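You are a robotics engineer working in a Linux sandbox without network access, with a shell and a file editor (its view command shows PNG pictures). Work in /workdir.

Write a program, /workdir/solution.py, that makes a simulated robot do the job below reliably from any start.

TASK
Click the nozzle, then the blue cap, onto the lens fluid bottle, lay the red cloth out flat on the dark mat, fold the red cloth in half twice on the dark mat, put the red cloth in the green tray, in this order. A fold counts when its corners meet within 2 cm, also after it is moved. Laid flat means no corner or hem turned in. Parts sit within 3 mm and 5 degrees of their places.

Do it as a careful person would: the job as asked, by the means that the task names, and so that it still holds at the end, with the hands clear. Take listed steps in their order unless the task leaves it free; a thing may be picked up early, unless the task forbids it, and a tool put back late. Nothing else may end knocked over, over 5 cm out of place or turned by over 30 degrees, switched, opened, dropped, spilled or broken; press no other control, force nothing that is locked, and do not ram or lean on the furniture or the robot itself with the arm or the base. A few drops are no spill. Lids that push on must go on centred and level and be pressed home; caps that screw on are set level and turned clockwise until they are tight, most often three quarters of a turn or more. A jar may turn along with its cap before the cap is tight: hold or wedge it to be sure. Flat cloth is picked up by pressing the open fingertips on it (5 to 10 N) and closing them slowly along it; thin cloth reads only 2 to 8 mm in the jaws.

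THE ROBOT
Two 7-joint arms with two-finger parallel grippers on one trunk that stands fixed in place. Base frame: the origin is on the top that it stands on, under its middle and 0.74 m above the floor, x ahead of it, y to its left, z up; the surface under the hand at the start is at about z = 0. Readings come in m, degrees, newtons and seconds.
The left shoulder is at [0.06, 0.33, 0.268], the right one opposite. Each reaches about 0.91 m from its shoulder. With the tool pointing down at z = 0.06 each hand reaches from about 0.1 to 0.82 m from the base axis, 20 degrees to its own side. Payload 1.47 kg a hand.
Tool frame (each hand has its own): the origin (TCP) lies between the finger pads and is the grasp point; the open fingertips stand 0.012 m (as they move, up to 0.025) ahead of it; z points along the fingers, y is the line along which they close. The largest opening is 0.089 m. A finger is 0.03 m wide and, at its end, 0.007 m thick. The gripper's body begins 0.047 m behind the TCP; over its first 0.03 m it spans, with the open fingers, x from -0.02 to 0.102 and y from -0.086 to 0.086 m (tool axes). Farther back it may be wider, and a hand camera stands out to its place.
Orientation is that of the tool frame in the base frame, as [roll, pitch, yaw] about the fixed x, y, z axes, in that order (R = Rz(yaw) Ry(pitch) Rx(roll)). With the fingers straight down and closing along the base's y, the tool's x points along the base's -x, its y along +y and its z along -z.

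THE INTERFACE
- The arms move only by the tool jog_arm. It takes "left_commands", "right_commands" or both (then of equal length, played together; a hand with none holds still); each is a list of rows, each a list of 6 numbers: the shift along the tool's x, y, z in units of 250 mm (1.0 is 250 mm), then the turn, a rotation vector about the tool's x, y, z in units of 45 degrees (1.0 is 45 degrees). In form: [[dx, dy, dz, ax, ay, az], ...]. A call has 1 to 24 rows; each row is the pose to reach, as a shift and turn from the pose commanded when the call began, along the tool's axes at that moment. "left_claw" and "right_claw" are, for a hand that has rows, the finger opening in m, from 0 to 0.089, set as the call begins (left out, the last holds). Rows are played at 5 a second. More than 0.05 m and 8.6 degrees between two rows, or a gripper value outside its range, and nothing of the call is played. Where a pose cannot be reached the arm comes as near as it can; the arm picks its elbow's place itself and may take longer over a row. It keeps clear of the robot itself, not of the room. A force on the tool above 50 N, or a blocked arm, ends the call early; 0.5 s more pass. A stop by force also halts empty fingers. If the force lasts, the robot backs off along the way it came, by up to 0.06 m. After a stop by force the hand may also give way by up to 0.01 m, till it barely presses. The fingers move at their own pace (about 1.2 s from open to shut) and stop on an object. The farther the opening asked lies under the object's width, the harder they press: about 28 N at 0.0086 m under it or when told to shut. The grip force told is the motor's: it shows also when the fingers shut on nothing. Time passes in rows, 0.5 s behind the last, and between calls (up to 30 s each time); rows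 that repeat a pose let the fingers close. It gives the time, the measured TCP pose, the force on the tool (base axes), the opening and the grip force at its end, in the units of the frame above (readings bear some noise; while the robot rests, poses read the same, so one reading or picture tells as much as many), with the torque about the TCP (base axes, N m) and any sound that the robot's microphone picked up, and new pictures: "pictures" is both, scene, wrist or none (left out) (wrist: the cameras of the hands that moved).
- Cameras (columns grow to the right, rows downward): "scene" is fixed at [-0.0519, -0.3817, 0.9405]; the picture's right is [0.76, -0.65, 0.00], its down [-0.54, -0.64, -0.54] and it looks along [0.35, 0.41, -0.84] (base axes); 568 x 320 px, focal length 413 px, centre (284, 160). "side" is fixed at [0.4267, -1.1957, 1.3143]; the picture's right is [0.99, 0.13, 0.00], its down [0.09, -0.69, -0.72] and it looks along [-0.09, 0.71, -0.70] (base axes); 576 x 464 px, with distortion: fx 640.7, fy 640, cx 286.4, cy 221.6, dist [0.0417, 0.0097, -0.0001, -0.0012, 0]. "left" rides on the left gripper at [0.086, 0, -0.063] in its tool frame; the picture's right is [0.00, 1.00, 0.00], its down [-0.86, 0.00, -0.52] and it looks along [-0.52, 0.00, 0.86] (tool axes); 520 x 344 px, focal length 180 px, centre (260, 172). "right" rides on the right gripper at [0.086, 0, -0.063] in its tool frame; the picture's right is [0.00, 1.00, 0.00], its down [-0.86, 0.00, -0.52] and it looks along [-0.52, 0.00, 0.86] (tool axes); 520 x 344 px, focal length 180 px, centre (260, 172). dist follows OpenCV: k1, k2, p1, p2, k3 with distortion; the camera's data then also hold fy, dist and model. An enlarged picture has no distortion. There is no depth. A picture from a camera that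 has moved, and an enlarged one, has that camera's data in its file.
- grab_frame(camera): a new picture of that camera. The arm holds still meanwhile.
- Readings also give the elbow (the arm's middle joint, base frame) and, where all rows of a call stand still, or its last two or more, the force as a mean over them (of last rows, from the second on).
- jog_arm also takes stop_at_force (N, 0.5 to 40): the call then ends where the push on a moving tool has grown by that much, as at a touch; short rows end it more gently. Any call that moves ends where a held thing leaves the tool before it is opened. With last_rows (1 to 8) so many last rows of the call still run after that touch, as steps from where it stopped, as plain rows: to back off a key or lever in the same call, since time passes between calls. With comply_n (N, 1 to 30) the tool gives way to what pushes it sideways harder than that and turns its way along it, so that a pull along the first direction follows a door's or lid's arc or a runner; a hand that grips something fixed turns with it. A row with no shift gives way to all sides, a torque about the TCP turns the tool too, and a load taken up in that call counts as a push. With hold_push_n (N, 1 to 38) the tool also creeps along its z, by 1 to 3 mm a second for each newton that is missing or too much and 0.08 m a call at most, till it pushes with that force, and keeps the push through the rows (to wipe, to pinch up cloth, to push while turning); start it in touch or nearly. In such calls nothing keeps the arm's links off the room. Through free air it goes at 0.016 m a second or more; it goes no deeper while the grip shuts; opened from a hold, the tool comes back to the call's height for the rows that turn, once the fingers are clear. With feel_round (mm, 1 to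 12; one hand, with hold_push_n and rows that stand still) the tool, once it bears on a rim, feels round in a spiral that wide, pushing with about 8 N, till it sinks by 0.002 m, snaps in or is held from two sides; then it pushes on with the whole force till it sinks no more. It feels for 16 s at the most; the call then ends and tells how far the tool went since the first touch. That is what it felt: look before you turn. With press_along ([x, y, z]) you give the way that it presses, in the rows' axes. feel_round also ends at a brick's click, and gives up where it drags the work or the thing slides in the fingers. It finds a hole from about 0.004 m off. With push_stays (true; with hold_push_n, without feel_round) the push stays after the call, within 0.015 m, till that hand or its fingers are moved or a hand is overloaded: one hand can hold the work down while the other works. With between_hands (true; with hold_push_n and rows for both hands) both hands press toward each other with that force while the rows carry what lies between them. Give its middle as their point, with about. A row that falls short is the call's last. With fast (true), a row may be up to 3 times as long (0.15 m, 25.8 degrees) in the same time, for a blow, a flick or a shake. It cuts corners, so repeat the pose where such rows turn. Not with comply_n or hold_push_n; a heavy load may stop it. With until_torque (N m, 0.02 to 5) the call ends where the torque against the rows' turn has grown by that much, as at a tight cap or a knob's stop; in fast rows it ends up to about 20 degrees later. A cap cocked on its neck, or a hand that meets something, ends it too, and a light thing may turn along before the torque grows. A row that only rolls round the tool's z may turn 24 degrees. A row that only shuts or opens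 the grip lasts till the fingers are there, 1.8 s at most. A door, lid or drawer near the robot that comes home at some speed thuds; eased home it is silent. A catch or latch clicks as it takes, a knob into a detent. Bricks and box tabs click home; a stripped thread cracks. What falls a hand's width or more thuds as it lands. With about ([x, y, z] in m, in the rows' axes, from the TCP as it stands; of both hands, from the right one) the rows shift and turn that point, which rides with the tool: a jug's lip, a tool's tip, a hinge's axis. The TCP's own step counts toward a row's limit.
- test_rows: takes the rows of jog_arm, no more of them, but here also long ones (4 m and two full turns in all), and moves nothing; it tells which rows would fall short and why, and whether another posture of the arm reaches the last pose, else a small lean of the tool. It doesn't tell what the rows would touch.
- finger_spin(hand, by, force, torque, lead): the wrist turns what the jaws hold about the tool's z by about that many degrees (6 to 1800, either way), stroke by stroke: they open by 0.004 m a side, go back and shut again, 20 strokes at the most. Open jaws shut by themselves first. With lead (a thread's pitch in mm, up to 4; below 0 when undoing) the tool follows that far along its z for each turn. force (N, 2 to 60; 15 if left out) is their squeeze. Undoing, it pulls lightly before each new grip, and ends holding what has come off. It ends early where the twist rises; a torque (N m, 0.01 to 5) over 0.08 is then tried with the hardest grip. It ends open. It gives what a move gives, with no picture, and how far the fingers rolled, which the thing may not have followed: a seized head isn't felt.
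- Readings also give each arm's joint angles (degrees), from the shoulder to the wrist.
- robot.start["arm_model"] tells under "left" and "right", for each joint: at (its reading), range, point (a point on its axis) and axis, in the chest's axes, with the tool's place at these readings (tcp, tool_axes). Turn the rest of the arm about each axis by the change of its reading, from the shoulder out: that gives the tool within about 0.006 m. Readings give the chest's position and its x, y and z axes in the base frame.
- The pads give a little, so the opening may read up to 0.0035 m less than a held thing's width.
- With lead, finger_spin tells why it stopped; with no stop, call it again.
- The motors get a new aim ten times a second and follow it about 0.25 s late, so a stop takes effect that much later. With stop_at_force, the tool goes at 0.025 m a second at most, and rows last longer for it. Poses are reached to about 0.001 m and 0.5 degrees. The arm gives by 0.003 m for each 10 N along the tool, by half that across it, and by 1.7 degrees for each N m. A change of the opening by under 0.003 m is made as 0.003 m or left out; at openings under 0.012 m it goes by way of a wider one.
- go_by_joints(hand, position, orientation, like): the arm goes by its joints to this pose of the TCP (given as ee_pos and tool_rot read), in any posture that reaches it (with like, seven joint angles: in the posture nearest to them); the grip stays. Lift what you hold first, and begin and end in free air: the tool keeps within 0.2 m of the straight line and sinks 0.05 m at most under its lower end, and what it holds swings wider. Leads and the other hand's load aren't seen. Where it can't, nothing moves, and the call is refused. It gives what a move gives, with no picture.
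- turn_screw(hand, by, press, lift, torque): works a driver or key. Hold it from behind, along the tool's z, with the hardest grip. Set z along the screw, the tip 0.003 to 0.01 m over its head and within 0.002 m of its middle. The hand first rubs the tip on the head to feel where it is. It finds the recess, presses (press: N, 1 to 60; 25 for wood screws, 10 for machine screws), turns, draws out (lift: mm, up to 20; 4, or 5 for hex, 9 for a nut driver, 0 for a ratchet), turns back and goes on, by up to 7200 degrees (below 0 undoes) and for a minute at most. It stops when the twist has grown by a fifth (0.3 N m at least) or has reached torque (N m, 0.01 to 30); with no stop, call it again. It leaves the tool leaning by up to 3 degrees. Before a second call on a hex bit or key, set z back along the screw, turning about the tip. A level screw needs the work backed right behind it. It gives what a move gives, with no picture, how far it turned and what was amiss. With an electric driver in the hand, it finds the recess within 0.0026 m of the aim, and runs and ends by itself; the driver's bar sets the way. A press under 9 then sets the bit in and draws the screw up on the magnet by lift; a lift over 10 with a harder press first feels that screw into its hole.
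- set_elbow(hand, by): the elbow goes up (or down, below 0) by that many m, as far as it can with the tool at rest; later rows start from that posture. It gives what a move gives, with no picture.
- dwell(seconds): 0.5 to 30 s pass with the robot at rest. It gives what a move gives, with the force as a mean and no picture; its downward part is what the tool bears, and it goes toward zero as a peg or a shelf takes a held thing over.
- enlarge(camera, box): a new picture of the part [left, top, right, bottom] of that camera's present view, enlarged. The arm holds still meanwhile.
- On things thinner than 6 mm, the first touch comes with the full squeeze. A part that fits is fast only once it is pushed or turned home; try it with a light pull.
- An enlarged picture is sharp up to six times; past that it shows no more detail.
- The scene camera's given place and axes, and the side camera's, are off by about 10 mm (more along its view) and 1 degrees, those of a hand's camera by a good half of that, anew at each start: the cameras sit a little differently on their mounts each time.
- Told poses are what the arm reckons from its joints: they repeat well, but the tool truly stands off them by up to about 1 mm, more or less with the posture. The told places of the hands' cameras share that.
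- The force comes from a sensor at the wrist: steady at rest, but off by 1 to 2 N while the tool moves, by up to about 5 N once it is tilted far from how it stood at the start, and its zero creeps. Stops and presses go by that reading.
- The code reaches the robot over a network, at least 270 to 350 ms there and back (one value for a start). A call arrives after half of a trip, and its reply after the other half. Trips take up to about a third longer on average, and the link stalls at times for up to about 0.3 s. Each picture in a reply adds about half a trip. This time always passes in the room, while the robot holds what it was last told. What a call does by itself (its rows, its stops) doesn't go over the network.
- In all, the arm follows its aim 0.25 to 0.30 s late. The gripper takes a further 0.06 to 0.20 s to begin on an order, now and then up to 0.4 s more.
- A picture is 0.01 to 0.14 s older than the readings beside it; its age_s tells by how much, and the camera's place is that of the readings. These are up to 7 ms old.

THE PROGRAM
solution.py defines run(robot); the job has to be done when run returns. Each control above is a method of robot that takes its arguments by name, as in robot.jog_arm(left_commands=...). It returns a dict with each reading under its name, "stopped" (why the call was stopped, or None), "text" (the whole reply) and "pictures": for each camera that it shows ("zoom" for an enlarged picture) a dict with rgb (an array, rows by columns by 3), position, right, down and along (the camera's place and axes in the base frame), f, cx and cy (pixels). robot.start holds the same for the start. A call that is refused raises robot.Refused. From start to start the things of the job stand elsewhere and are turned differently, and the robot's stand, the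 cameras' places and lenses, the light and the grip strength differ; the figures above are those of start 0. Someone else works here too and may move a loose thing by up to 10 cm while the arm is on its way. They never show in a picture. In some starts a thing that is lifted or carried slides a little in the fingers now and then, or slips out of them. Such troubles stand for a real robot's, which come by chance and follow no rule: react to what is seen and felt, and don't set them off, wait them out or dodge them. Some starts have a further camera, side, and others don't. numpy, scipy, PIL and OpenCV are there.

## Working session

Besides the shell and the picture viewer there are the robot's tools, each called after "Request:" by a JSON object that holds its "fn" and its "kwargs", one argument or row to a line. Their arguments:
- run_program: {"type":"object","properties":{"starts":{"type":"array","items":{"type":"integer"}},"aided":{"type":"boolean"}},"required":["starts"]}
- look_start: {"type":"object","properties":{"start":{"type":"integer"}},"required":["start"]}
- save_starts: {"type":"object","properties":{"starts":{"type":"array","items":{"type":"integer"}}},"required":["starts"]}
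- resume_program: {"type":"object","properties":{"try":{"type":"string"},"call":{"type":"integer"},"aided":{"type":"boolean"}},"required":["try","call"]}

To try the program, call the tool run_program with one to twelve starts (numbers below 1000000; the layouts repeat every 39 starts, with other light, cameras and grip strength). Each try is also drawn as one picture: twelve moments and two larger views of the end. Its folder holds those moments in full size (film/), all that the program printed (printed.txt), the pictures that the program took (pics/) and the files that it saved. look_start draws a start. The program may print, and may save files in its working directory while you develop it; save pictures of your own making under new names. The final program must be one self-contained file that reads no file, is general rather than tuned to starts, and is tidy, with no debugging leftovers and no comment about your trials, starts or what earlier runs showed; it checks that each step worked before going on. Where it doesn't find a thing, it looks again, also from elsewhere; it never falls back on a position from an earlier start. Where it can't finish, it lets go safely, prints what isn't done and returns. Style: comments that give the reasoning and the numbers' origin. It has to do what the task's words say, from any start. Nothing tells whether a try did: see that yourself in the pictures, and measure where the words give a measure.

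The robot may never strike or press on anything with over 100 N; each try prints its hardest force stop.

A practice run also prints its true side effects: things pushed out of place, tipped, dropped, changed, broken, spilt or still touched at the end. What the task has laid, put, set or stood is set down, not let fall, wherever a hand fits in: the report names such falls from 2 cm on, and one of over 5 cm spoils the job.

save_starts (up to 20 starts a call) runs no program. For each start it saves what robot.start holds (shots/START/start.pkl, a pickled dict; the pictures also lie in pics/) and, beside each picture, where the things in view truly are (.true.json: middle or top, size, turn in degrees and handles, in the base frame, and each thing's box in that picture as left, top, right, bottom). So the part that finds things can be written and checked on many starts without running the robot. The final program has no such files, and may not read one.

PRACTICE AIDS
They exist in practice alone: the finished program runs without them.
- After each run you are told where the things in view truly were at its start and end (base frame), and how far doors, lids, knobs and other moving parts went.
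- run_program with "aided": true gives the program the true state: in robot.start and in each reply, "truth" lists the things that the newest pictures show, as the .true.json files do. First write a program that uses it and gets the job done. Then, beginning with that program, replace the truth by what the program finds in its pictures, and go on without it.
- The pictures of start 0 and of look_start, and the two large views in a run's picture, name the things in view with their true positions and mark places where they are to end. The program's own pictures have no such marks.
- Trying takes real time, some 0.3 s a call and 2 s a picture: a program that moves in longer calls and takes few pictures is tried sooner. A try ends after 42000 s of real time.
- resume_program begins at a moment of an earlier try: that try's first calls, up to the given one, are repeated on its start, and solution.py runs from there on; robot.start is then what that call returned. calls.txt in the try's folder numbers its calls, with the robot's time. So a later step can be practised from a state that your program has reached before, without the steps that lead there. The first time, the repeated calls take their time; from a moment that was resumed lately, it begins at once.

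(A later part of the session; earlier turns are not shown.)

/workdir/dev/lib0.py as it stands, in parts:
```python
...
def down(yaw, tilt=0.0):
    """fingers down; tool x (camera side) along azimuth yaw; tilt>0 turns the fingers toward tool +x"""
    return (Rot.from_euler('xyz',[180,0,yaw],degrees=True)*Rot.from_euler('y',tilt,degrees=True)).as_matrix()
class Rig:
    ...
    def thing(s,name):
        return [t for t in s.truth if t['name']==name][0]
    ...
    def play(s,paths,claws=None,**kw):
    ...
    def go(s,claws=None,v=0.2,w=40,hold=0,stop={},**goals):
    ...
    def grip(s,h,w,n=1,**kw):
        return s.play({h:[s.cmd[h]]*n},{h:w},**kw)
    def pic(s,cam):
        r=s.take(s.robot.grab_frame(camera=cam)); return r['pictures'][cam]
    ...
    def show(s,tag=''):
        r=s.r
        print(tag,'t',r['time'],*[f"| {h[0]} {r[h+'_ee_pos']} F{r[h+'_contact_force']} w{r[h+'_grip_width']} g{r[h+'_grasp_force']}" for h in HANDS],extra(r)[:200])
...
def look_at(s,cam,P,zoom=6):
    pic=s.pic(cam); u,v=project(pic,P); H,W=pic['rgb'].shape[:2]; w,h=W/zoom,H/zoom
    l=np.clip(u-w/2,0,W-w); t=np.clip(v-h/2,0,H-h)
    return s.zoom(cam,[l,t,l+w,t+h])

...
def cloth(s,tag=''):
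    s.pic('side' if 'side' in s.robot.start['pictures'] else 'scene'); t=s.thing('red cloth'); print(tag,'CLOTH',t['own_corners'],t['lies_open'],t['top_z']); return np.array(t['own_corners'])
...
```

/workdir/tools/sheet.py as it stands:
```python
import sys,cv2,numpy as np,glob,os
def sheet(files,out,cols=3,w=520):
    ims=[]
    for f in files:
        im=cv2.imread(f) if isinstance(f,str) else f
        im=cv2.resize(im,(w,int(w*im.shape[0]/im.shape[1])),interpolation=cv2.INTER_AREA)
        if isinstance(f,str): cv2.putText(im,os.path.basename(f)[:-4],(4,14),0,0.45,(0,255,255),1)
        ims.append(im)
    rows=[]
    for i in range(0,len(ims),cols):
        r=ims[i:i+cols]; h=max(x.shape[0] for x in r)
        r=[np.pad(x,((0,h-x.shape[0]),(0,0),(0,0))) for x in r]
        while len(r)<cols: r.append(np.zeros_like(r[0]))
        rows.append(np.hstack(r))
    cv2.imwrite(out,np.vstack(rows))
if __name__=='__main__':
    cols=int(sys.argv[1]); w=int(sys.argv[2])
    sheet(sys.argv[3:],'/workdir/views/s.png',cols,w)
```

View /workdir/views/s.png

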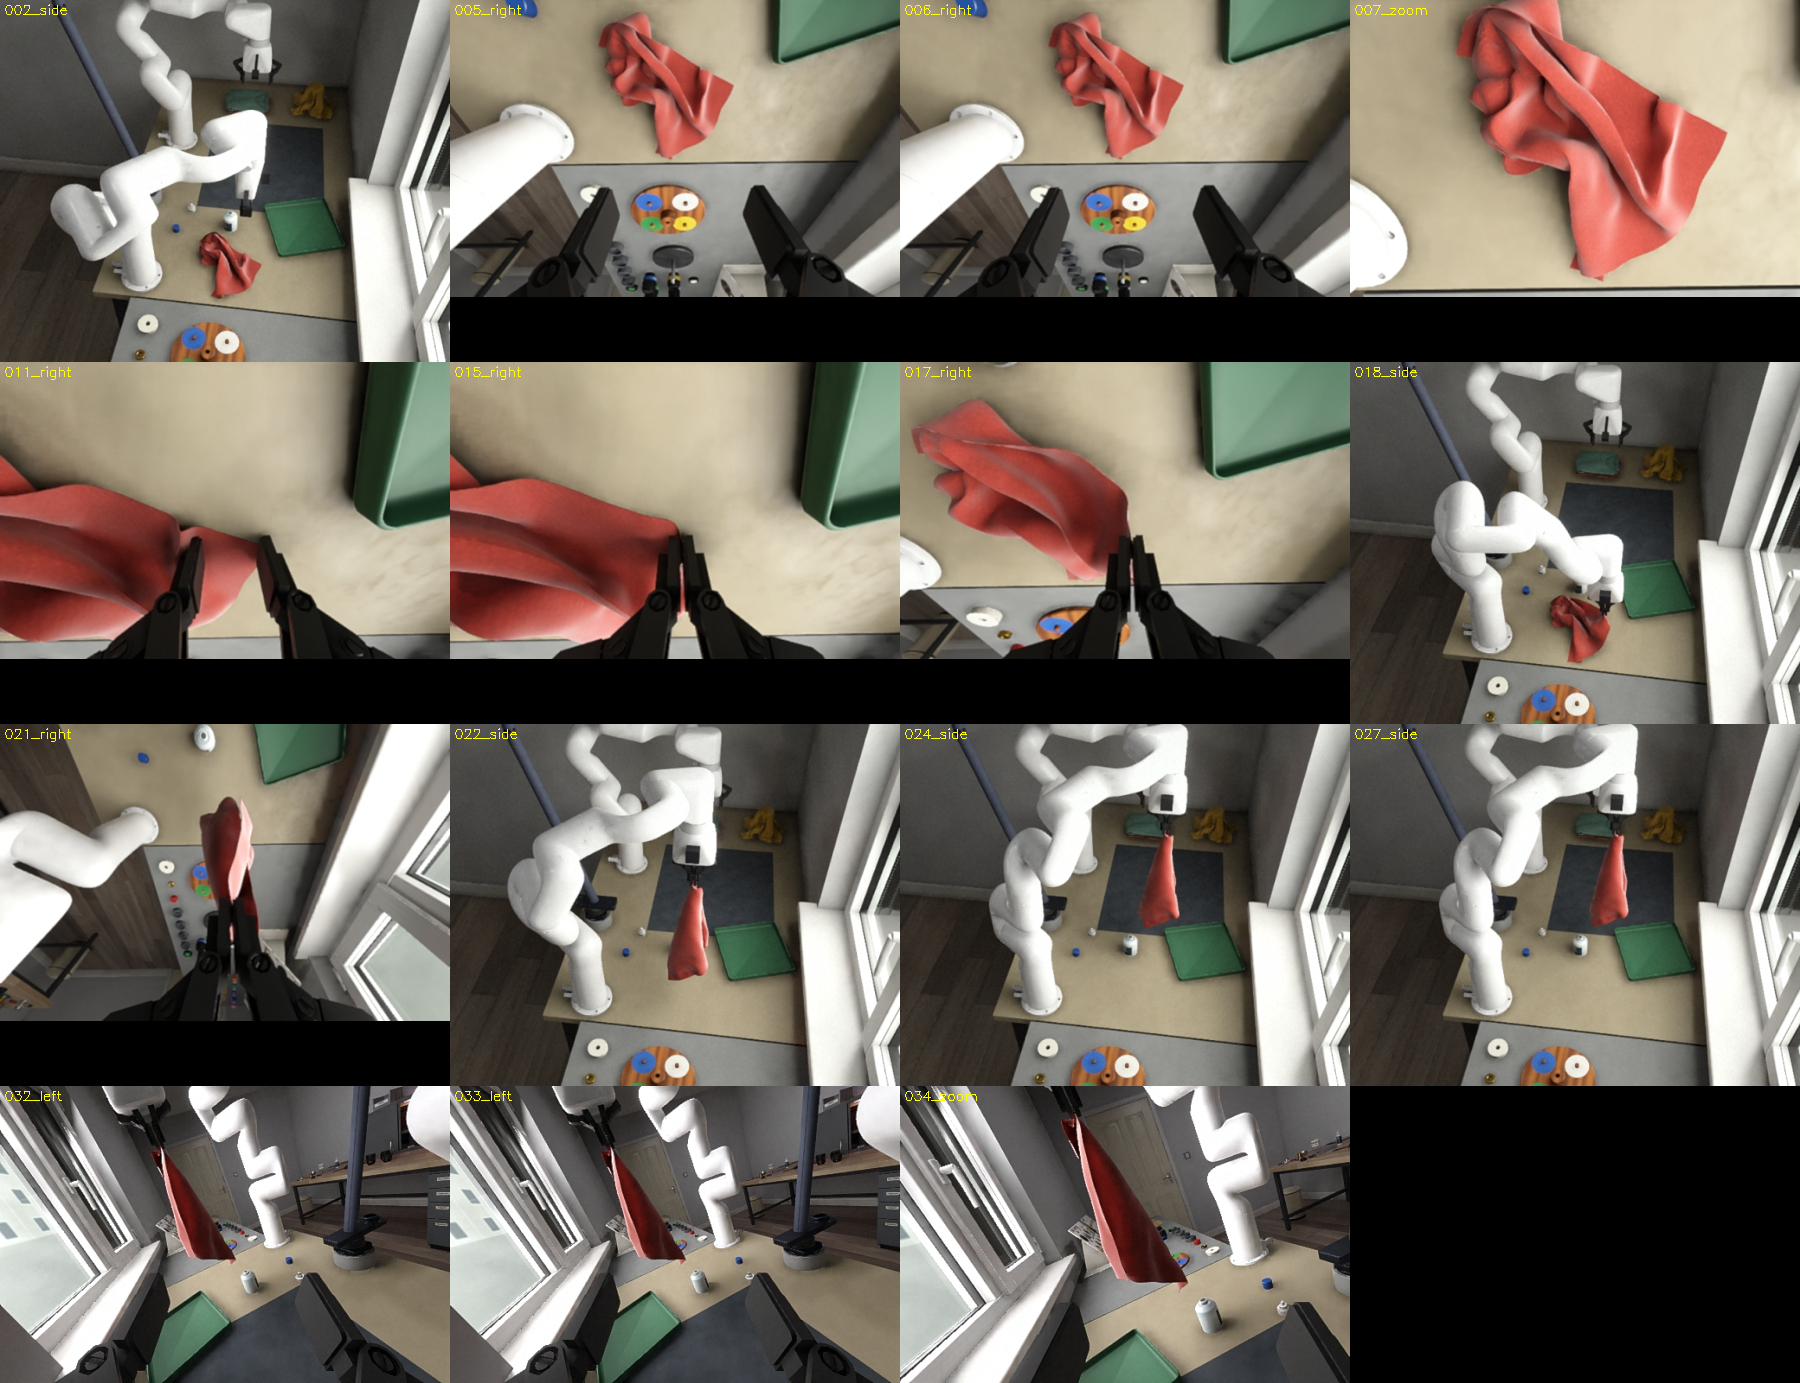

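```bash
cd /workdir; cat >> dev/lib0.py <<'E'
def unit(v): v=np.asarray(v,float); return v/np.linalg.norm(v)
def az(v): return float(np.degrees(np.arctan2(v[1],v[0])))
def wrap(a): return (a+180)%360-180
SH={'left':np.array([0.06,0.33]),'right':np.array([0.06,-0.33])}
def pinch(s,pts,opening=0.04,F=7):
    """pts: hand -> (xy,R)"""
    s.go(claws={h:opening for h in pts},**{h:([*p[:2],0.045],R) for h,(p,R) in pts.items()})
    for h,(p,R) in pts.items():
        s.go(v=0.025,stop=dict(stop_at_force=3),**{h:([*p[:2],0.01],R)})
    s.play({h:[s.cmd[h]]*2 for h in pts},hold_push_n=F); s.show('press')
    s.play({h:[s.cmd[h]]*2 for h in pts},{h:0.0 for h in pts},hold_push_n=F); s.show('shut')
E
cat > dev/e4.py <<'E'
def run(robot):
    s=Rig(robot)
    t0=time.time(); print('start',t0)
    s.go(left=([0.3,0.5,0.35],down(-60)))
    t=s.thing('red cloth'); c=np.array(t['own_corners']); mid=np.array(t['centre']); M=np.array(s.thing('dark mat')['top'])
    k=np.argmax(np.linalg.norm((c-mid)[:,:2],axis=1)-c[:,2]); P=c[k]; u=unit((mid-P)[:2])
    yaw=az(u)+90
    if abs(wrap(yaw-30))>90: yaw+=180
    yaw=wrap(yaw); R=down(yaw); g=P[:2]+u*0.025
    s.go(right=([0.35,-0.3,0.25],down(100))); s.go(right=([*g,0.15],R))
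    pinch(s,{'right':(g,R)})
    s.go(right=[([*g,0.2],R),([*mid[:2],0.52],R)],v=0.2); s.show('up')
    s.go(right=([M[0]-0.0,M[1]+0.08,0.52],down(60)),v=0.2); s.show('over'); cloth(s); s.pic('right')
    s.go(right=[([M[0],M[1]+0.08,0.39],None),([M[0],M[1]-0.02,0.2],None),([M[0],M[1]-0.2,0.04],None)],v=0.15); s.show('laid')
    s.grip('right',0.04)
    s.go(right=[([M[0],M[1]-0.2,0.2],None),([M[0]-0.05,M[1]-0.4,0.3],None)],left=[(None,None),([M[0]+0.02,M[1],0.3],down(0))]); s.show()
    cloth(s); look_at(s,'left',M,1.5)
    print('end',time.time(),time.time()-t0)
E
cat dev/lib0.py dev/e4.py > solution.py
```

```text
(no output)
```

Request:
{"fn": "run_program", "kwargs": {
  "starts": [1,2,3,4,5,6],
  "aided": true
}}

```text
start 1: the program ran to its end; ended at 34 s after 17 calls; force stops 0; side effects: none; picture: runs/006_start1/film.png
truly, at the start (base frame, m): lens fluid bottle middle [0.261, -0.082, 0.037], turned -107.0 degrees; white dropper nozzle middle [0.107, 0.08, 0.014], turned 165.0 degrees; blue dropper cap middle [0.266, -0.152, 0.01], turned 27.0 degrees; red cloth middle [0.202, -0.256, 0.014], its own corners [[0.13, -0.196, 0.002], [0.093, -0.235, 0.001], [0.185, -0.386, 0.001], [0.312, -0.322, 0.001]], 29% lying open; dark mat top [0.355, 0.23, 0.0], turned 90.0 degrees; cloth tray top [0.499, -0.165, 0.004], turned -78.0 degrees; green tray middle [0.499, -0.165, 0.011], turned -78.0 degrees; pegged wooden platter middle [0.255, -0.57, 0.019], turned -90.0 degrees
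truly, at the end (base frame, m): lens fluid bottle middle [0.261, -0.082, 0.037], turned -107.0 degrees; white dropper nozzle middle [0.107, 0.08, 0.014], turned 165.0 degrees; blue dropper cap middle [0.266, -0.152, 0.01], turned 27.0 degrees; red cloth middle [0.202, -0.256, 0.014], its own corners [[0.13, -0.196, 0.002], [0.093, -0.235, 0.001], [0.185, -0.386, 0.001], [0.312, -0.322, 0.001]], 29% lying open; dark mat top [0.355, 0.23, 0.0], turned 90.0 degrees; cloth tray top [0.499, -0.165, 0.004], turned -78.0 degrees; green tray middle [0.499, -0.165, 0.011], turned -78.0 degrees
oached as far as the arm can: row 2 (row 2: joint 2, 4 at its end (1 is at the shoulder); short by 0.006 m and 0.0 degrees)
press t 15.6 | l [0.3004, 0.4998, 0.3497] F[-0.1, -0.3, -0.1] w0.0888 g0.1 | r [0.1914, -0.3622, 0.1028] F[0.1, 0.0, 0.0] w0.0401 g0.1 right hand out of reach, approached as far as the arm can: row 2 (row 2: joint 2, 4 at its end (1 is at the shoulder); short by 0.0 m and 0.0 degrees)
shut t 17.5 | l [0.3004, 0.4998, 0.3497] F[-0.2, -0.1, -0.1] w0.0888 g0.0 | r [0.1927, -0.3621, 0.1011] F[-0.3, 0.1, -0.1] w0.0 g21.8 right hand out of reach, approached as far as the arm can: row 2 (row 2: joint 2, 4 at its end (1 is at the shoulder); short by 0.0 m and 0.0 degrees)
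SHORT right 0.3921 0.4 [ 0.1898 -0.3619  0.1427] [ 0.202 -0.256  0.52 ] right hand out of reach, approached as far as the arm can: row 2 (row 2: the arm would meet the robot's body; short by 0.023 m and 0.0 degrees)
up t 18.9 | l [0.3004, 0.4998, 0.3497] F[-0.2, -0.3, -0.1] w0.0888 g0.0 | r [0.1898, -0.3619, 0.1427] F[0.1, 0.1, -0.5] w0.0 g21.5 right hand out of reach, approached as far as the arm can: row 2 (row 2: the arm would meet the robot's body; short by 0.023 m and 0.0 degrees)
SHORT right 0.1587 13.3 [0.3215 0.1741 0.4452] [0.355 0.31  0.52 ] right hand out of reach, approached as far as the arm can: row 17 (row 17: the arm is stretched; short by 0.04 m and 3.0 degrees)
over t 23.7 | l [0.3004, 0.4998, 0.3497] F[-0.2, -0.2, 0.1] w0.0888 g0.0 | r [0.3215, 0.1741, 0.4452] F[-0.2, -0.1, 0.0] w0.0 g21.7 right hand out of reach, approached as far as the arm can: row 17 (row 17: the arm is stretched; short by 0.04 m and 3.0 degrees)
 CLOTH [[0.13, -0.196, 0.002], [0.093, -0.235, 0.001], [0.185, -0.386, 0.001], [0.312, -0.322, 0.001]] 0.29 0.045
SHORT right 0.4296 0.1 [0.3213 0.1761 0.4426] [0.355 0.03  0.04 ] right hand out of reach, approached as far as the arm can: row 1 (row 1: the arm is stretched; short by 0.023 m and 0.0 degrees)
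laid t 26.0 | l [0.3004, 0.4998, 0.3497] F[-0.3, -0.4, 0.2] w0.0888 g0.1 | r [0.3213, 0.1761, 0.4426] F[0.0, -0.1, -0.3] w0.0 g22.2 right hand out of reach, approached as far as the arm can: row 1 (row 1: the arm is stretched; short by 0.023 m and 0.0 degrees)
 t 32.4 | l [0.3749, 0.2298, 0.2995] F[0.0, -0.1, 0.0] w0.0888 g0.0 | r [0.3045, -0.1693, 0.2991] F[0.0, 0.2, -0.1] w0.0401 g0.1 
 CLOTH [[0.13, -0.196, 0.002], [0.093, -0.235, 0.001], [0.185, -0.386, 0.001], [0.312, -0.322, 0.001]] 0.29 0.045
end 1798796497.1105676 27.15927767753601

start 2: the program crashed; ended at 11 s after 6 calls; force stops 0; side effects: none; picture: runs/006_start2/film.png
truly, at the start (base frame, m): lens fluid bottle middle [0.338, -0.168, 0.037], turned -85.0 degrees; white dropper nozzle middle [0.229, -0.148, 0.014], turned 170.0 degrees; blue dropper cap middle [0.201, -0.196, 0.01], turned -138.0 degrees; red cloth middle [0.278, -0.351, 0.017], its own corners [[0.198, -0.278, 0.005], [0.236, -0.343, 0.001], [0.272, -0.481, 0.001], [0.382, -0.324, 0.003]], 29% lying open; dark mat top [0.405, 0.13, 0.0], turned 90.0 degrees; cloth tray top [0.564, -0.263, 0.004], turned -82.0 degrees; green tray middle [0.564, -0.263, 0.011], turned -82.0 degrees; pegged wooden platter middle [0.305, -0.67, 0.019], turned -90.0 degrees; window handle middle [0.779, -0.594, 0.537], turned to 0.0 degrees (shut 0.0, open 90.0)
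truly, at the end (base frame, m): lens fluid bottle middle [0.338, -0.168, 0.037], turned -85.0 degrees; white dropper nozzle middle [0.229, -0.148, 0.014], turned 170.0 degrees; blue dropper cap middle [0.201, -0.196, 0.01], turned -138.0 degrees; red cloth middle [0.278, -0.351, 0.017], its own corners [[0.198, -0.278, 0.005], [0.236, -0.343, 0.001], [0.272, -0.481, 0.001], [0.382, -0.324, 0.003]], 29% lying open; dark mat top [0.405, 0.13, 0.0], turned 90.0 degrees; cloth tray top [0.564, -0.263, 0.004], turned -82.0 degrees; folded green t-shirt middle [0.305, 0.501, 0.03], turned -89.0 degrees; green tray middle [0.564, -0.263, 0.011], turned -82.0 degrees; folded orange t-shirt middle [0.311, 0.506, 0.01], turned -91.0 degrees; small yellow t-shirt middle [0.589, 0.52, 0.035], its own corners (two of the hem, then the upper outer ends) [[0.491, 0.498, 0.002], [0.581, 0.484, 0.001], [0.66, 0.449, 0.001], [0.554, 0.618, 0.001]], the middle of its top edge [0.686, 0.559, 0.008], 23% lying open; pegged wooden platter middle [0.305, -0.67, 0.019], turned -90.0 degrees; nylon glide ring middle [0.12, -0.595, 0.006], turned 90.0 degrees
truly, parts that move: window handle turns from 0 (shut) to 90 (open) degrees: 0 at the start, 0 to 0 on the way, 0 at the end
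start 1798796468.9063122
SHORT right 0.0105 3.9 [ 0.353  -0.3082  0.2558] [ 0.35 -0.3   0.25] right hand out of reach, approached as far as the arm can: row 10 (row 10: joint 2, 7 at its end (1 is at the shoulder); short by 0.01 m and 4.0 degrees)
SHORT right 0.1966 105.9 [ 0.3512 -0.3099  0.2558] [ 0.2732 -0.456   0.15  ] right hand out of reach, approached as far as the arm can: row 1 (row 1: joint 2, 7 at its end (1 is at the shoulder); short by 0.012 m and 7.0 degrees)
SHORT right 0.2675 105.4 [ 0.3511 -0.3109  0.2557] [ 0.2732 -0.456   0.045 ] right hand out of reach, approached as far as the arm can: row 1 (row 1: joint 2, 7 at its end (1 is at the shoulder); short by 0.018 m and 7.0 degrees)
SHORT right 0.1172 41.7 [ 0.3493 -0.3126  0.2559] [ 0.3199 -0.369   0.1574] right hand out of reach, approached as far as the arm can: row 1 (row 1: joint 2, 7 at its end (1 is at the shoulder); short by 0.004 m and 1.0 degrees)
Traceback (most recent call last):
  File "solution.py", line 103, in run
    pinch(s,{'right':(g,R)})
    ~~~~~^^^^^^^^^^^^^^^^^^^
  File "solution.py", line 90, in pinch
    s.go(v=0.025,stop=dict(stop_at_force=3),**{h:([*p[:2],0.01],R)})
    ~~~~^^^^^^^^^^^^^^^^^^^^^^^^^^^^^^^^^^^^^^^^^^^^^^^^^^^^^^^^^^^^
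  File "solution.py", line 54, in go
    return s.play(paths,claws,**stop)
           ~~~~~~^^^^^^^^^^^^^^^^^^^^
  File "solution.py", line 30, in play
    r=s.take(s.robot.jog_arm(**a))
             ~~~~~~~~~~~~~~~^^^^^
Refused: row 1 steps farther than a row can; nothing moved

start 3: the program crashed; ended at 27 s after 13 calls; force stops 0; side effects: wrap cloth is still touched; picture: runs/006_start3/film.png
truly, at the start (base frame, m): lens fluid bottle middle [0.364, -0.093, 0.037], turned 169.0 degrees; white dropper nozzle middle [0.146, -0.059, 0.014], turned 163.0 degrees; blue dropper cap middle [0.216, -0.139, 0.01], turned -54.0 degrees; red cloth middle [0.258, -0.297, 0.015], its own corners [[0.187, -0.221, 0.002], [0.149, -0.289, 0.017], [0.249, -0.437, 0.001], [0.346, -0.272, 0.001]], 31% lying open; dark mat top [0.405, 0.18, 0.0], turned 90.0 degrees; cloth tray top [0.601, -0.198, 0.004], turned -91.0 degrees; green tray middle [0.601, -0.198, 0.011], turned -91.0 degrees; pegged wooden platter middle [0.305, -0.62, 0.019], turned -90.0 degrees
truly, at the end (base frame, m): lens fluid bottle middle [0.364, -0.093, 0.037], turned 169.0 degrees; white dropper nozzle middle [0.146, -0.059, 0.014], turned 163.0 degrees; blue dropper cap middle [0.216, -0.139, 0.01], turned -54.0 degrees; red cloth middle [0.381, 0.102, 0.347], its own corners [[0.426, 0.098, 0.174], [0.38, 0.068, 0.236], [0.36, 0.079, 0.468], [0.369, 0.107, 0.317]], 10% lying open; dark mat top [0.405, 0.18, 0.0], turned 90.0 degrees; cloth tray top [0.601, -0.198, 0.004], turned -91.0 degrees; folded green t-shirt middle [0.305, 0.551, 0.03], turned -89.0 degrees; folded orange t-shirt middle [0.311, 0.557, 0.01], turned -91.0 degrees; small yellow t-shirt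 middle [0.588, 0.57, 0.035], its own corners (two of the hem, then the upper outer ends) [[0.491, 0.549, 0.002], [0.581, 0.535, 0.001], [0.66, 0.5, 0.001], [0.554, 0.668, 0.001]], the middle of its top edge [0.686, 0.609, 0.008], 23% lying open
start 1798796469.3049653
press t 15.0 | l [0.2999, 0.5005, 0.3502] F[0.1, 0.0, -0.3] w0.0889 g0.1 | r [0.2518, -0.4126, 0.0263] F[-1.2, -0.4, 7.3] w0.0399 g0.7 
shut t 18.0 | l [0.2999, 0.5005, 0.3502] F[0.1, 0.0, -0.1] w0.0889 g0.0 | r [0.2518, -0.4128, 0.0274] F[0.4, -0.5, 6.2] w0.0034 g28.0 
up t 21.6 | l [0.2999, 0.5005, 0.3503] F[0.0, -0.1, -0.1] w0.0889 g0.0 | r [0.2583, -0.2963, 0.5177] F[-0.2, 0.2, 0.4] w0.0034 g28.4 
SHORT right 0.1979 22.0 [0.3539 0.0689 0.5155] [0.405 0.26  0.52 ] right hand out of reach, approached as far as the arm can: row 10 (row 10: the arm is stretched; short by 0.007 m and 1.0 degrees)
over t 24.7 | l [0.2999, 0.5005, 0.3502] F[0.0, -0.1, -0.2] w0.0889 g0.1 | r [0.3539, 0.0689, 0.5155] F[0.4, 0.1, -0.1] w0.0034 g28.1 right hand out of reach, approached as far as the arm can: row 10 (row 10: the arm is stretched; short by 0.007 m and 1.0 degrees)
 CLOTH [[0.428, 0.083, 0.186], [0.375, 0.055, 0.247], [0.356, 0.064, 0.479], [0.365, 0.091, 0.328]] 0.11 0.507
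SHORT right 0.4577 0.2 [0.3575 0.0835 0.5053] [0.405  0.     0.0578] right hand out of reach, approached as far as the arm can: row 1 (row 1: the arm is stretched; short by 0.01 m and 0.0 degrees)
Traceback (most recent call last):
  File "solution.py", line 106, in run
    s.go(right=[([M[0],M[1]+0.08,0.39],None),([M[0],M[1]-0.02,0.2],None),([M[0],M[1]-0.2,0.04],None)],v=0.15); s.show('laid')
    ~~~~^^^^^^^^^^^^^^^^^^^^^^^^^^^^^^^^^^^^^^^^^^^^^^^^^^^^^^^^^^^^^^^^^^^^^^^^^^^^^^^^^^^^^^^^^^^^^^^^^^^^^
  File "solution.py", line 54, in go
    return s.play(paths,claws,**stop)
           ~~~~~~^^^^^^^^^^^^^^^^^^^^
  File "solution.py", line 30, in play
    r=s.take(s.robot.jog_arm(**a))
             ~~~~~~~~~~~~~~~^^^^^
Refused: row 1 steps farther than a row can; nothing moved

start 4: the program crashed; ended at 11 s after 6 calls; force stops 0; side effects: none; picture: runs/006_start4/film.png
truly, at the start (base frame, m): lens fluid bottle middle [0.334, -0.086, 0.037], turned -135.0 degrees; white dropper nozzle middle [0.213, -0.155, 0.014], turned 49.0 degrees; blue dropper cap middle [0.15, -0.017, 0.01], turned 162.0 degrees; red cloth middle [0.255, -0.299, 0.017], its own corners [[0.171, -0.231, 0.006], [0.192, -0.301, 0.001], [0.268, -0.43, 0.001], [0.379, -0.32, 0.003]], 28% lying open; dark mat top [0.405, 0.18, 0.0], turned 90.0 degrees; cloth tray top [0.546, -0.214, 0.004], turned -85.0 degrees; green tray middle [0.546, -0.214, 0.011], turned -85.0 degrees; pegged wooden platter middle [0.305, -0.62, 0.019], turned -90.0 degrees; nylon glide ring middle [0.12, -0.545, 0.006], turned 90.0 degrees
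truly, at the end (base frame, m): lens fluid bottle middle [0.334, -0.086, 0.037], turned -135.0 degrees; white dropper nozzle middle [0.213, -0.155, 0.014], turned 49.0 degrees; red cloth middle [0.255, -0.299, 0.017], its own corners [[0.171, -0.231, 0.006], [0.192, -0.301, 0.001], [0.268, -0.43, 0.001], [0.379, -0.32, 0.003]], 28% lying open; dark mat top [0.405, 0.18, 0.0], turned 90.0 degrees; cloth tray top [0.546, -0.214, 0.004], turned -85.0 degrees; folded green t-shirt middle [0.305, 0.551, 0.03], turned -89.0 degrees; green tray middle [0.546, -0.214, 0.011], turned -85.0 degrees; pegged wooden platter middle [0.305, -0.62, 0.019], turned -90.0 degrees; nylon glide ring middle [0.12, -0.545, 0.006], turned 90.0 degrees; small yellow t-shirt middle [0.589, 0.57, 0.035], its own corners (two of the hem, then the upper outer ends) [[0.491, 0.548, 0.002], [0.581, 0.534, 0.001], [0.66, 0.499, 0.001], [0.554, 0.668, 0.001]], the middle of its top edge [0.686, 0.609, 0.008], 23% lying open
start 1798796467.9723408
SHORT right 0.0095 5.3 [ 0.3556 -0.3074  0.2522] [ 0.35 -0.3   0.25] right hand out of reach, approached as far as the arm can: row 11 (row 11: joint 2, 7 at its end (1 is at the shoulder); short by 0.01 m and 6.0 degrees)
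SHORT right 0.1668 99.2 [ 0.3542 -0.3092  0.2537] [ 0.2655 -0.4051  0.15  ] right hand out of reach, approached as far as the arm can: row 1 (row 1: joint 2, 7 at its end (1 is at the shoulder); short by 0.011 m and 7.0 degrees)
SHORT right 0.2445 98.6 [ 0.3529 -0.31    0.2526] [ 0.2655 -0.4051  0.045 ] right hand out of reach, approached as far as the arm can: row 1 (row 1: joint 2, 7 at its end (1 is at the shoulder); short by 0.018 m and 7.0 degrees)
SHORT right 0.1197 42.5 [ 0.3527 -0.3112  0.2529] [ 0.3148 -0.3515  0.1467] right hand out of reach, approached as far as the arm can: row 1 (row 1: joint 2, 7 at its end (1 is at the shoulder); short by 0.004 m and 1.0 degrees)
Traceback (most recent call last):
  File "solution.py", line 103, in run
    pinch(s,{'right':(g,R)})
    ~~~~~^^^^^^^^^^^^^^^^^^^
  File "solution.py", line 90, in pinch
    s.go(v=0.025,stop=dict(stop_at_force=3),**{h:([*p[:2],0.01],R)})
    ~~~~^^^^^^^^^^^^^^^^^^^^^^^^^^^^^^^^^^^^^^^^^^^^^^^^^^^^^^^^^^^^
  File "solution.py", line 54, in go
    return s.play(paths,claws,**stop)
           ~~~~~~^^^^^^^^^^^^^^^^^^^^
  File "solution.py", line 30, in play
    r=s.take(s.robot.jog_arm(**a))
             ~~~~~~~~~~~~~~~^^^^^
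Refused: row 1 steps farther than a row can; nothing moved

start 5: the program crashed; ended at 33 s after 13 calls; force stops 0; side effects: wrap cloth is still touched; picture: runs/006_start5/film.png
truly, at the start (base frame, m): lens fluid bottle middle [0.129, 0.038, 0.037], turned -63.0 degrees; white dropper nozzle middle [0.327, -0.136, 0.014], turned 64.0 degrees; blue dropper cap middle [0.128, -0.04, 0.01], turned -149.0 degrees; red cloth middle [0.27, -0.279, 0.014], its own corners [[0.184, -0.219, 0.001], [0.226, -0.3, 0.001], [0.275, -0.408, 0.001], [0.384, -0.327, 0.001]], 28% lying open; dark mat top [0.405, 0.18, 0.0], turned 90.0 degrees; cloth tray top [0.523, -0.09, 0.004], turned -84.0 degrees; green tray middle [0.523, -0.09, 0.011], turned -84.0 degrees
truly, at the end (base frame, m): lens fluid bottle middle [0.129, 0.038, 0.037], turned -63.0 degrees; white dropper nozzle middle [0.327, -0.136, 0.014], turned 64.0 degrees; blue dropper cap middle [0.128, -0.04, 0.01], turned -149.0 degrees; red cloth middle [0.381, 0.101, 0.344], its own corners [[0.355, 0.126, 0.167], [0.388, 0.065, 0.235], [0.368, 0.075, 0.467], [0.421, 0.051, 0.322]], 9% lying open; dark mat top [0.405, 0.18, 0.0], turned 90.0 degrees; cloth tray top [0.523, -0.09, 0.004], turned -84.0 degrees; folded green t-shirt middle [0.305, 0.551, 0.03], turned -89.0 degrees; folded orange t-shirt middle [0.311, 0.557, 0.01], turned -91.0 degrees; small yellow t-shirt middle [0.588, 0.57, 0.035], its own corners (two of the hem, then the upper outer ends) [[0.491, 0.549, 0.002], [0.581, 0.535, 0.001], [0.66, 0.5, 0.001], [0.554, 0.668, 0.001]], the middle of its top edge [0.686, 0.609, 0.008], 23% lying open
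start 1798796469.678
press t 16.2 | l [0.3011, 0.4993, 0.3509] F[-0.2, -0.1, 0.0] w0.0888 g0.0 | r [0.2749, -0.3839, 0.0257] F[0.0, 1.2, 6.3] w0.0405 g1.2 
shut t 22.3 | l [0.3011, 0.4993, 0.3509] F[-0.1, 0.0, 0.1] w0.0888 g0.2 | r [0.2756, -0.3837, 0.0266] F[-1.3, -0.5, 6.1] w0.0039 g9.2 
up t 26.0 | l [0.3011, 0.4993, 0.351] F[0.0, 0.0, -0.1] w0.0888 g0.1 | r [0.2714, -0.2781, 0.5172] F[-0.2, 0.2, -0.5] w0.0037 g8.6 
SHORT right 0.2019 21.0 [0.3575 0.0638 0.5163] [0.405 0.26  0.52 ] right hand out of reach, approached as far as the arm can: row 9 (row 9: the arm is stretched; short by 0.004 m and 0.0 degrees)
over t 29.5 | l [0.3011, 0.4993, 0.3509] F[0.0, 0.3, 0.1] w0.0888 g0.1 | r [0.3575, 0.0638, 0.5163] F[-0.1, 0.1, -0.1] w0.0037 g7.9 right hand out of reach, approached as far as the arm can: row 9 (row 9: the arm is stretched; short by 0.004 m and 0.0 degrees)
 CLOTH [[0.353, 0.109, 0.178], [0.383, 0.048, 0.246], [0.365, 0.058, 0.478], [0.415, 0.033, 0.334]] 0.09 0.509
SHORT right 0.4566 0.3 [0.3609 0.0803 0.5051] [0.405  0.     0.0578] right hand out of reach, approached as far as the arm can: row 1 (row 1: the arm is stretched; short by 0.01 m and 0.0 degrees)
Traceback (most recent call last):
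  File "solution.py", line 106, in run
    s.go(right=[([M[0],M[1]+0.08,0.39],None),([M[0],M[1]-0.02,0.2],None),([M[0],M[1]-0.2,0.04],None)],v=0.15); s.show('laid')
    ~~~~^^^^^^^^^^^^^^^^^^^^^^^^^^^^^^^^^^^^^^^^^^^^^^^^^^^^^^^^^^^^^^^^^^^^^^^^^^^^^^^^^^^^^^^^^^^^^^^^^^^^^
  File "solution.py", line 54, in go
    return s.play(paths,claws,**stop)
           ~~~~~~^^^^^^^^^^^^^^^^^^^^
  File "solution.py", line 30, in play
    r=s.take(s.robot.jog_arm(**a))
             ~~~~~~~~~~~~~~~^^^^^
Refused: row 1 steps farther than a row can; nothing moved

start 6: the program crashed; ended at 12 s after 6 calls; force stops 0; side effects: none; picture: runs/006_start6/film.png
truly, at the start (base frame, m): lens fluid bottle middle [0.087, -0.083, 0.037], turned -135.0 degrees; white dropper nozzle middle [0.427, -0.238, 0.014], turned -159.0 degrees; blue dropper cap middle [0.332, -0.188, 0.01], turned -167.0 degrees; red cloth middle [0.278, -0.404, 0.015], its own corners [[0.204, -0.356, 0.004], [0.234, -0.415, 0.001], [0.267, -0.542, 0.002], [0.395, -0.456, 0.001]], 29% lying open; dark mat top [0.405, 0.08, 0.0], turned 90.0 degrees; cloth tray top [0.594, -0.203, 0.004], turned -88.0 degrees; green tray middle [0.594, -0.203, 0.011], turned -88.0 degrees
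truly, at the end (base frame, m): lens fluid bottle middle [0.087, -0.083, 0.037], turned -135.0 degrees; white dropper nozzle middle [0.427, -0.238, 0.014], turned -159.0 degrees; blue dropper cap middle [0.332, -0.188, 0.01], turned -167.0 degrees; red cloth middle [0.278, -0.404, 0.015], its own corners [[0.204, -0.356, 0.004], [0.234, -0.415, 0.001], [0.267, -0.542, 0.002], [0.395, -0.456, 0.001]], 29% lying open; dark mat top [0.405, 0.08, 0.0], turned 90.0 degrees; cloth tray top [0.594, -0.203, 0.004], turned -88.0 degrees; folded green t-shirt middle [0.305, 0.451, 0.03], turned -89.0 degrees; folded orange t-shirt middle [0.311, 0.457, 0.01], turned -91.0 degrees; green tray middle [0.594, -0.203, 0.011], turned -88.0 degrees; small yellow t-shirt middle [0.588, 0.47, 0.035], its own corners (two of the hem, then the upper outer ends) [[0.491, 0.449, 0.002], [0.581, 0.435, 0.001], [0.66, 0.4, 0.001], [0.554, 0.568, 0.001]], the middle of its top edge [0.686, 0.509, 0.008], 23% lying open
start 1798796469.848568
SHORT right 0.0079 3.9 [ 0.3498 -0.306   0.2552] [ 0.35 -0.3   0.25] right hand out of reach, approached as far as the arm can: row 10 (row 10: joint 2, 7 at its end (1 is at the shoulder); short by 0.008 m and 4.0 degrees)
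SHORT right 0.2473 107.9 [ 0.3483 -0.3081  0.2557] [ 0.269  -0.5171  0.15  ] right hand out of reach, approached as far as the arm can: row 1 (row 1: joint 2, 7 at its end (1 is at the shoulder); short by 0.015 m and 7.0 degrees)
SHORT right 0.3061 107.4 [ 0.3485 -0.3094  0.2553] [ 0.269  -0.5171  0.045 ] right hand out of reach, approached as far as the arm can: row 1 (row 1: joint 2, 7 at its end (1 is at the shoulder); short by 0.021 m and 7.0 degrees)
SHORT right 0.1172 37.9 [ 0.3472 -0.3111  0.2552] [ 0.32   -0.3838  0.1674] right hand out of reach, approached as far as the arm can: row 1 (row 1: joint 2, 7 at its end (1 is at the shoulder); short by 0.004 m and 1.0 degrees)
Traceback (most recent call last):
  File "solution.py", line 103, in run
    pinch(s,{'right':(g,R)})
    ~~~~~^^^^^^^^^^^^^^^^^^^
  File "solution.py", line 90, in pinch
    s.go(v=0.025,stop=dict(stop_at_force=3),**{h:([*p[:2],0.01],R)})
    ~~~~^^^^^^^^^^^^^^^^^^^^^^^^^^^^^^^^^^^^^^^^^^^^^^^^^^^^^^^^^^^^
  File "solution.py", line 54, in go
    return s.play(paths,claws,**stop)
           ~~~~~~^^^^^^^^^^^^^^^^^^^^
  File "solution.py", line 30, in play
    r=s.take(s.robot.jog_arm(**a))
             ~~~~~~~~~~~~~~~^^^^^
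Refused: row 1 steps farther than a row can; nothing moved
```

```bash
cd /workdir; for d in $(ls -d runs/* | tail -6); do echo $d; grep -E 'start|end|CLOTH|SHORT|shut' $d/printed.txt | cut -c1-250; done; python3 tools/sheet.py 4 450 $(for d in $(ls -d runs/* | tail -6); do ls $d/pics/*right.png | tail -1; ls $d/pics/*zoom.png | tail -1; done)
```

```text
runs/006_start1
start 1798796469.9512908
SHORT right 0.0632 0.3 [ 0.189  -0.3611  0.1082] [ 0.1882 -0.3612  0.045 ] right hand out of reach, approached as far as the arm can: row 2 (row 2: joint 2, 4 at its end (1 is at the shoulder); short by 0.029 m and 0.0 degrees)
SHORT right 0.0952 0.6 [ 0.1901 -0.3622  0.1052] [ 0.1882 -0.3612  0.01  ] right hand out of reach, approached as far as the arm can: row 2 (row 2: joint 2, 4 at its end (1 is at the shoulder); short by 0.006 m and 0.0 degrees)
press t 15.6 | l [0.3004, 0.4998, 0.3497] F[-0.1, -0.3, -0.1] w0.0888 g0.1 | r [0.1914, -0.3622, 0.1028] F[0.1, 0.0, 0.0] w0.0401 g0.1 right hand out of reach, approached as far as the arm can: row 2 (row 2: joint 2, 4 at its end (1 is at the shoulde
shut t 17.5 | l [0.3004, 0.4998, 0.3497] F[-0.2, -0.1, -0.1] w0.0888 g0.0 | r [0.1927, -0.3621, 0.1011] F[-0.3, 0.1, -0.1] w0.0 g21.8 right hand out of reach, approached as far as the arm can: row 2 (row 2: joint 2, 4 at its end (1 is at the shoulder
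SHORT right 0.3921 0.4 [ 0.1898 -0.3619  0.1427] [ 0.202 -0.256  0.52 ] right hand out of reach, approached as far as the arm can: row 2 (row 2: the arm would meet the robot's body; short by 0.023 m and 0.0 degrees)
SHORT right 0.1587 13.3 [0.3215 0.1741 0.4452] [0.355 0.31  0.52 ] right hand out of reach, approached as far as the arm can: row 17 (row 17: the arm is stretched; short by 0.04 m and 3.0 degrees)
 CLOTH [[0.13, -0.196, 0.002], [0.093, -0.235, 0.001], [0.185, -0.386, 0.001], [0.312, -0.322, 0.001]] 0.29 0.045
SHORT right 0.4296 0.1 [0.3213 0.1761 0.4426] [0.355 0.03  0.04 ] right hand out of reach, approached as far as the arm can: row 1 (row 1: the arm is stretched; short by 0.023 m and 0.0 degrees)
 CLOTH [[0.13, -0.196, 0.002], [0.093, -0.235, 0.001], [0.185, -0.386, 0.001], [0.312, -0.322, 0.001]] 0.29 0.045
end 1798796497.1105676 27.15927767753601
runs/006_start2
start 1798796468.9063122
SHORT right 0.0105 3.9 [ 0.353  -0.3082  0.2558] [ 0.35 -0.3   0.25] right hand out of reach, approached as far as the arm can: row 10 (row 10: joint 2, 7 at its end (1 is at the shoulder); short by 0.01 m and 4.0 degrees)
SHORT right 0.1966 105.9 [ 0.3512 -0.3099  0.2558] [ 0.2732 -0.456   0.15  ] right hand out of reach, approached as far as the arm can: row 1 (row 1: joint 2, 7 at its end (1 is at the shoulder); short by 0.012 m and 7.0 degrees)
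SHORT right 0.2675 105.4 [ 0.3511 -0.3109  0.2557] [ 0.2732 -0.456   0.045 ] right hand out of reach, approached as far as the arm can: row 1 (row 1: joint 2, 7 at its end (1 is at the shoulder); short by 0.018 m and 7.0 degrees)
SHORT right 0.1172 41.7 [ 0.3493 -0.3126  0.2559] [ 0.3199 -0.369   0.1574] right hand out of reach, approached as far as the arm can: row 1 (row 1: joint 2, 7 at its end (1 is at the shoulder); short by 0.004 m and 1.0 degrees)
runs/006_start3
start 1798796469.3049653
shut t 18.0 | l [0.2999, 0.5005, 0.3502] F[0.1, 0.0, -0.1] w0.0889 g0.0 | r [0.2518, -0.4128, 0.0274] F[0.4, -0.5, 6.2] w0.0034 g28.0 
SHORT right 0.1979 22.0 [0.3539 0.0689 0.5155] [0.405 0.26  0.52 ] right hand out of reach, approached as far as the arm can: row 10 (row 10: the arm is stretched; short by 0.007 m and 1.0 degrees)
 CLOTH [[0.428, 0.083, 0.186], [0.375, 0.055, 0.247], [0.356, 0.064, 0.479], [0.365, 0.091, 0.328]] 0.11 0.507
SHORT right 0.4577 0.2 [0.3575 0.0835 0.5053] [0.405  0.     0.0578] right hand out of reach, approached as far as the arm can: row 1 (row 1: the arm is stretched; short by 0.01 m and 0.0 degrees)
runs/006_start4
start 1798796467.9723408
SHORT right 0.0095 5.3 [ 0.3556 -0.3074  0.2522] [ 0.35 -0.3   0.25] right hand out of reach, approached as far as the arm can: row 11 (row 11: joint 2, 7 at its end (1 is at the shoulder); short by 0.01 m and 6.0 degrees)
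SHORT right 0.1668 99.2 [ 0.3542 -0.3092  0.2537] [ 0.2655 -0.4051  0.15  ] right hand out of reach, approached as far as the arm can: row 1 (row 1: joint 2, 7 at its end (1 is at the shoulder); short by 0.011 m and 7.0 degrees)
SHORT right 0.2445 98.6 [ 0.3529 -0.31    0.2526] [ 0.2655 -0.4051  0.045 ] right hand out of reach, approached as far as the arm can: row 1 (row 1: joint 2, 7 at its end (1 is at the shoulder); short by 0.018 m and 7.0 degrees)
SHORT right 0.1197 42.5 [ 0.3527 -0.3112  0.2529] [ 0.3148 -0.3515  0.1467] right hand out of reach, approached as far as the arm can: row 1 (row 1: joint 2, 7 at its end (1 is at the shoulder); short by 0.004 m and 1.0 degrees)
runs/006_start5
start 1798796469.678
shut t 22.3 | l [0.3011, 0.4993, 0.3509] F[-0.1, 0.0, 0.1] w0.0888 g0.2 | r [0.2756, -0.3837, 0.0266] F[-1.3, -0.5, 6.1] w0.0039 g9.2 
SHORT right 0.2019 21.0 [0.3575 0.0638 0.5163] [0.405 0.26  0.52 ] right hand out of reach, approached as far as the arm can: row 9 (row 9: the arm is stretched; short by 0.004 m and 0.0 degrees)
 CLOTH [[0.353, 0.109, 0.178], [0.383, 0.048, 0.246], [0.365, 0.058, 0.478], [0.415, 0.033, 0.334]] 0.09 0.509
SHORT right 0.4566 0.3 [0.3609 0.0803 0.5051] [0.405  0.     0.0578] right hand out of reach, approached as far as the arm can: row 1 (row 1: the arm is stretched; short by 0.01 m and 0.0 degrees)
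runs/006_start6
start 1798796469.848568
SHORT right 0.0079 3.9 [ 0.3498 -0.306   0.2552] [ 0.35 -0.3   0.25] right hand out of reach, approached as far as the arm can: row 10 (row 10: joint 2, 7 at its end (1 is at the shoulder); short by 0.008 m and 4.0 degrees)
SHORT right 0.2473 107.9 [ 0.3483 -0.3081  0.2557] [ 0.269  -0.5171  0.15  ] right hand out of reach, approached as far as the arm can: row 1 (row 1: joint 2, 7 at its end (1 is at the shoulder); short by 0.015 m and 7.0 degrees)
SHORT right 0.3061 107.4 [ 0.3485 -0.3094  0.2553] [ 0.269  -0.5171  0.045 ] right hand out of reach, approached as far as the arm can: row 1 (row 1: joint 2, 7 at its end (1 is at the shoulder); short by 0.021 m and 7.0 degrees)
SHORT right 0.1172 37.9 [ 0.3472 -0.3111  0.2552] [ 0.32   -0.3838  0.1674] right hand out of reach, approached as far as the arm can: row 1 (row 1: joint 2, 7 at its end (1 is at the shoulder); short by 0.004 m and 1.0 degrees)ls: cannot access 'runs/006_start2/pics/*zoom.png': No such file or directory
ls: cannot access 'runs/006_start3/pics/*zoom.png': No such file or directory
ls: cannot access 'runs/006_start4/pics/*zoom.png': No such file or directory
ls: cannot access 'runs/006_start5/pics/*zoom.png': No such file or directory
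ls: cannot access 'runs/006_start6/pics/*zoom.png': No such file or directory
```

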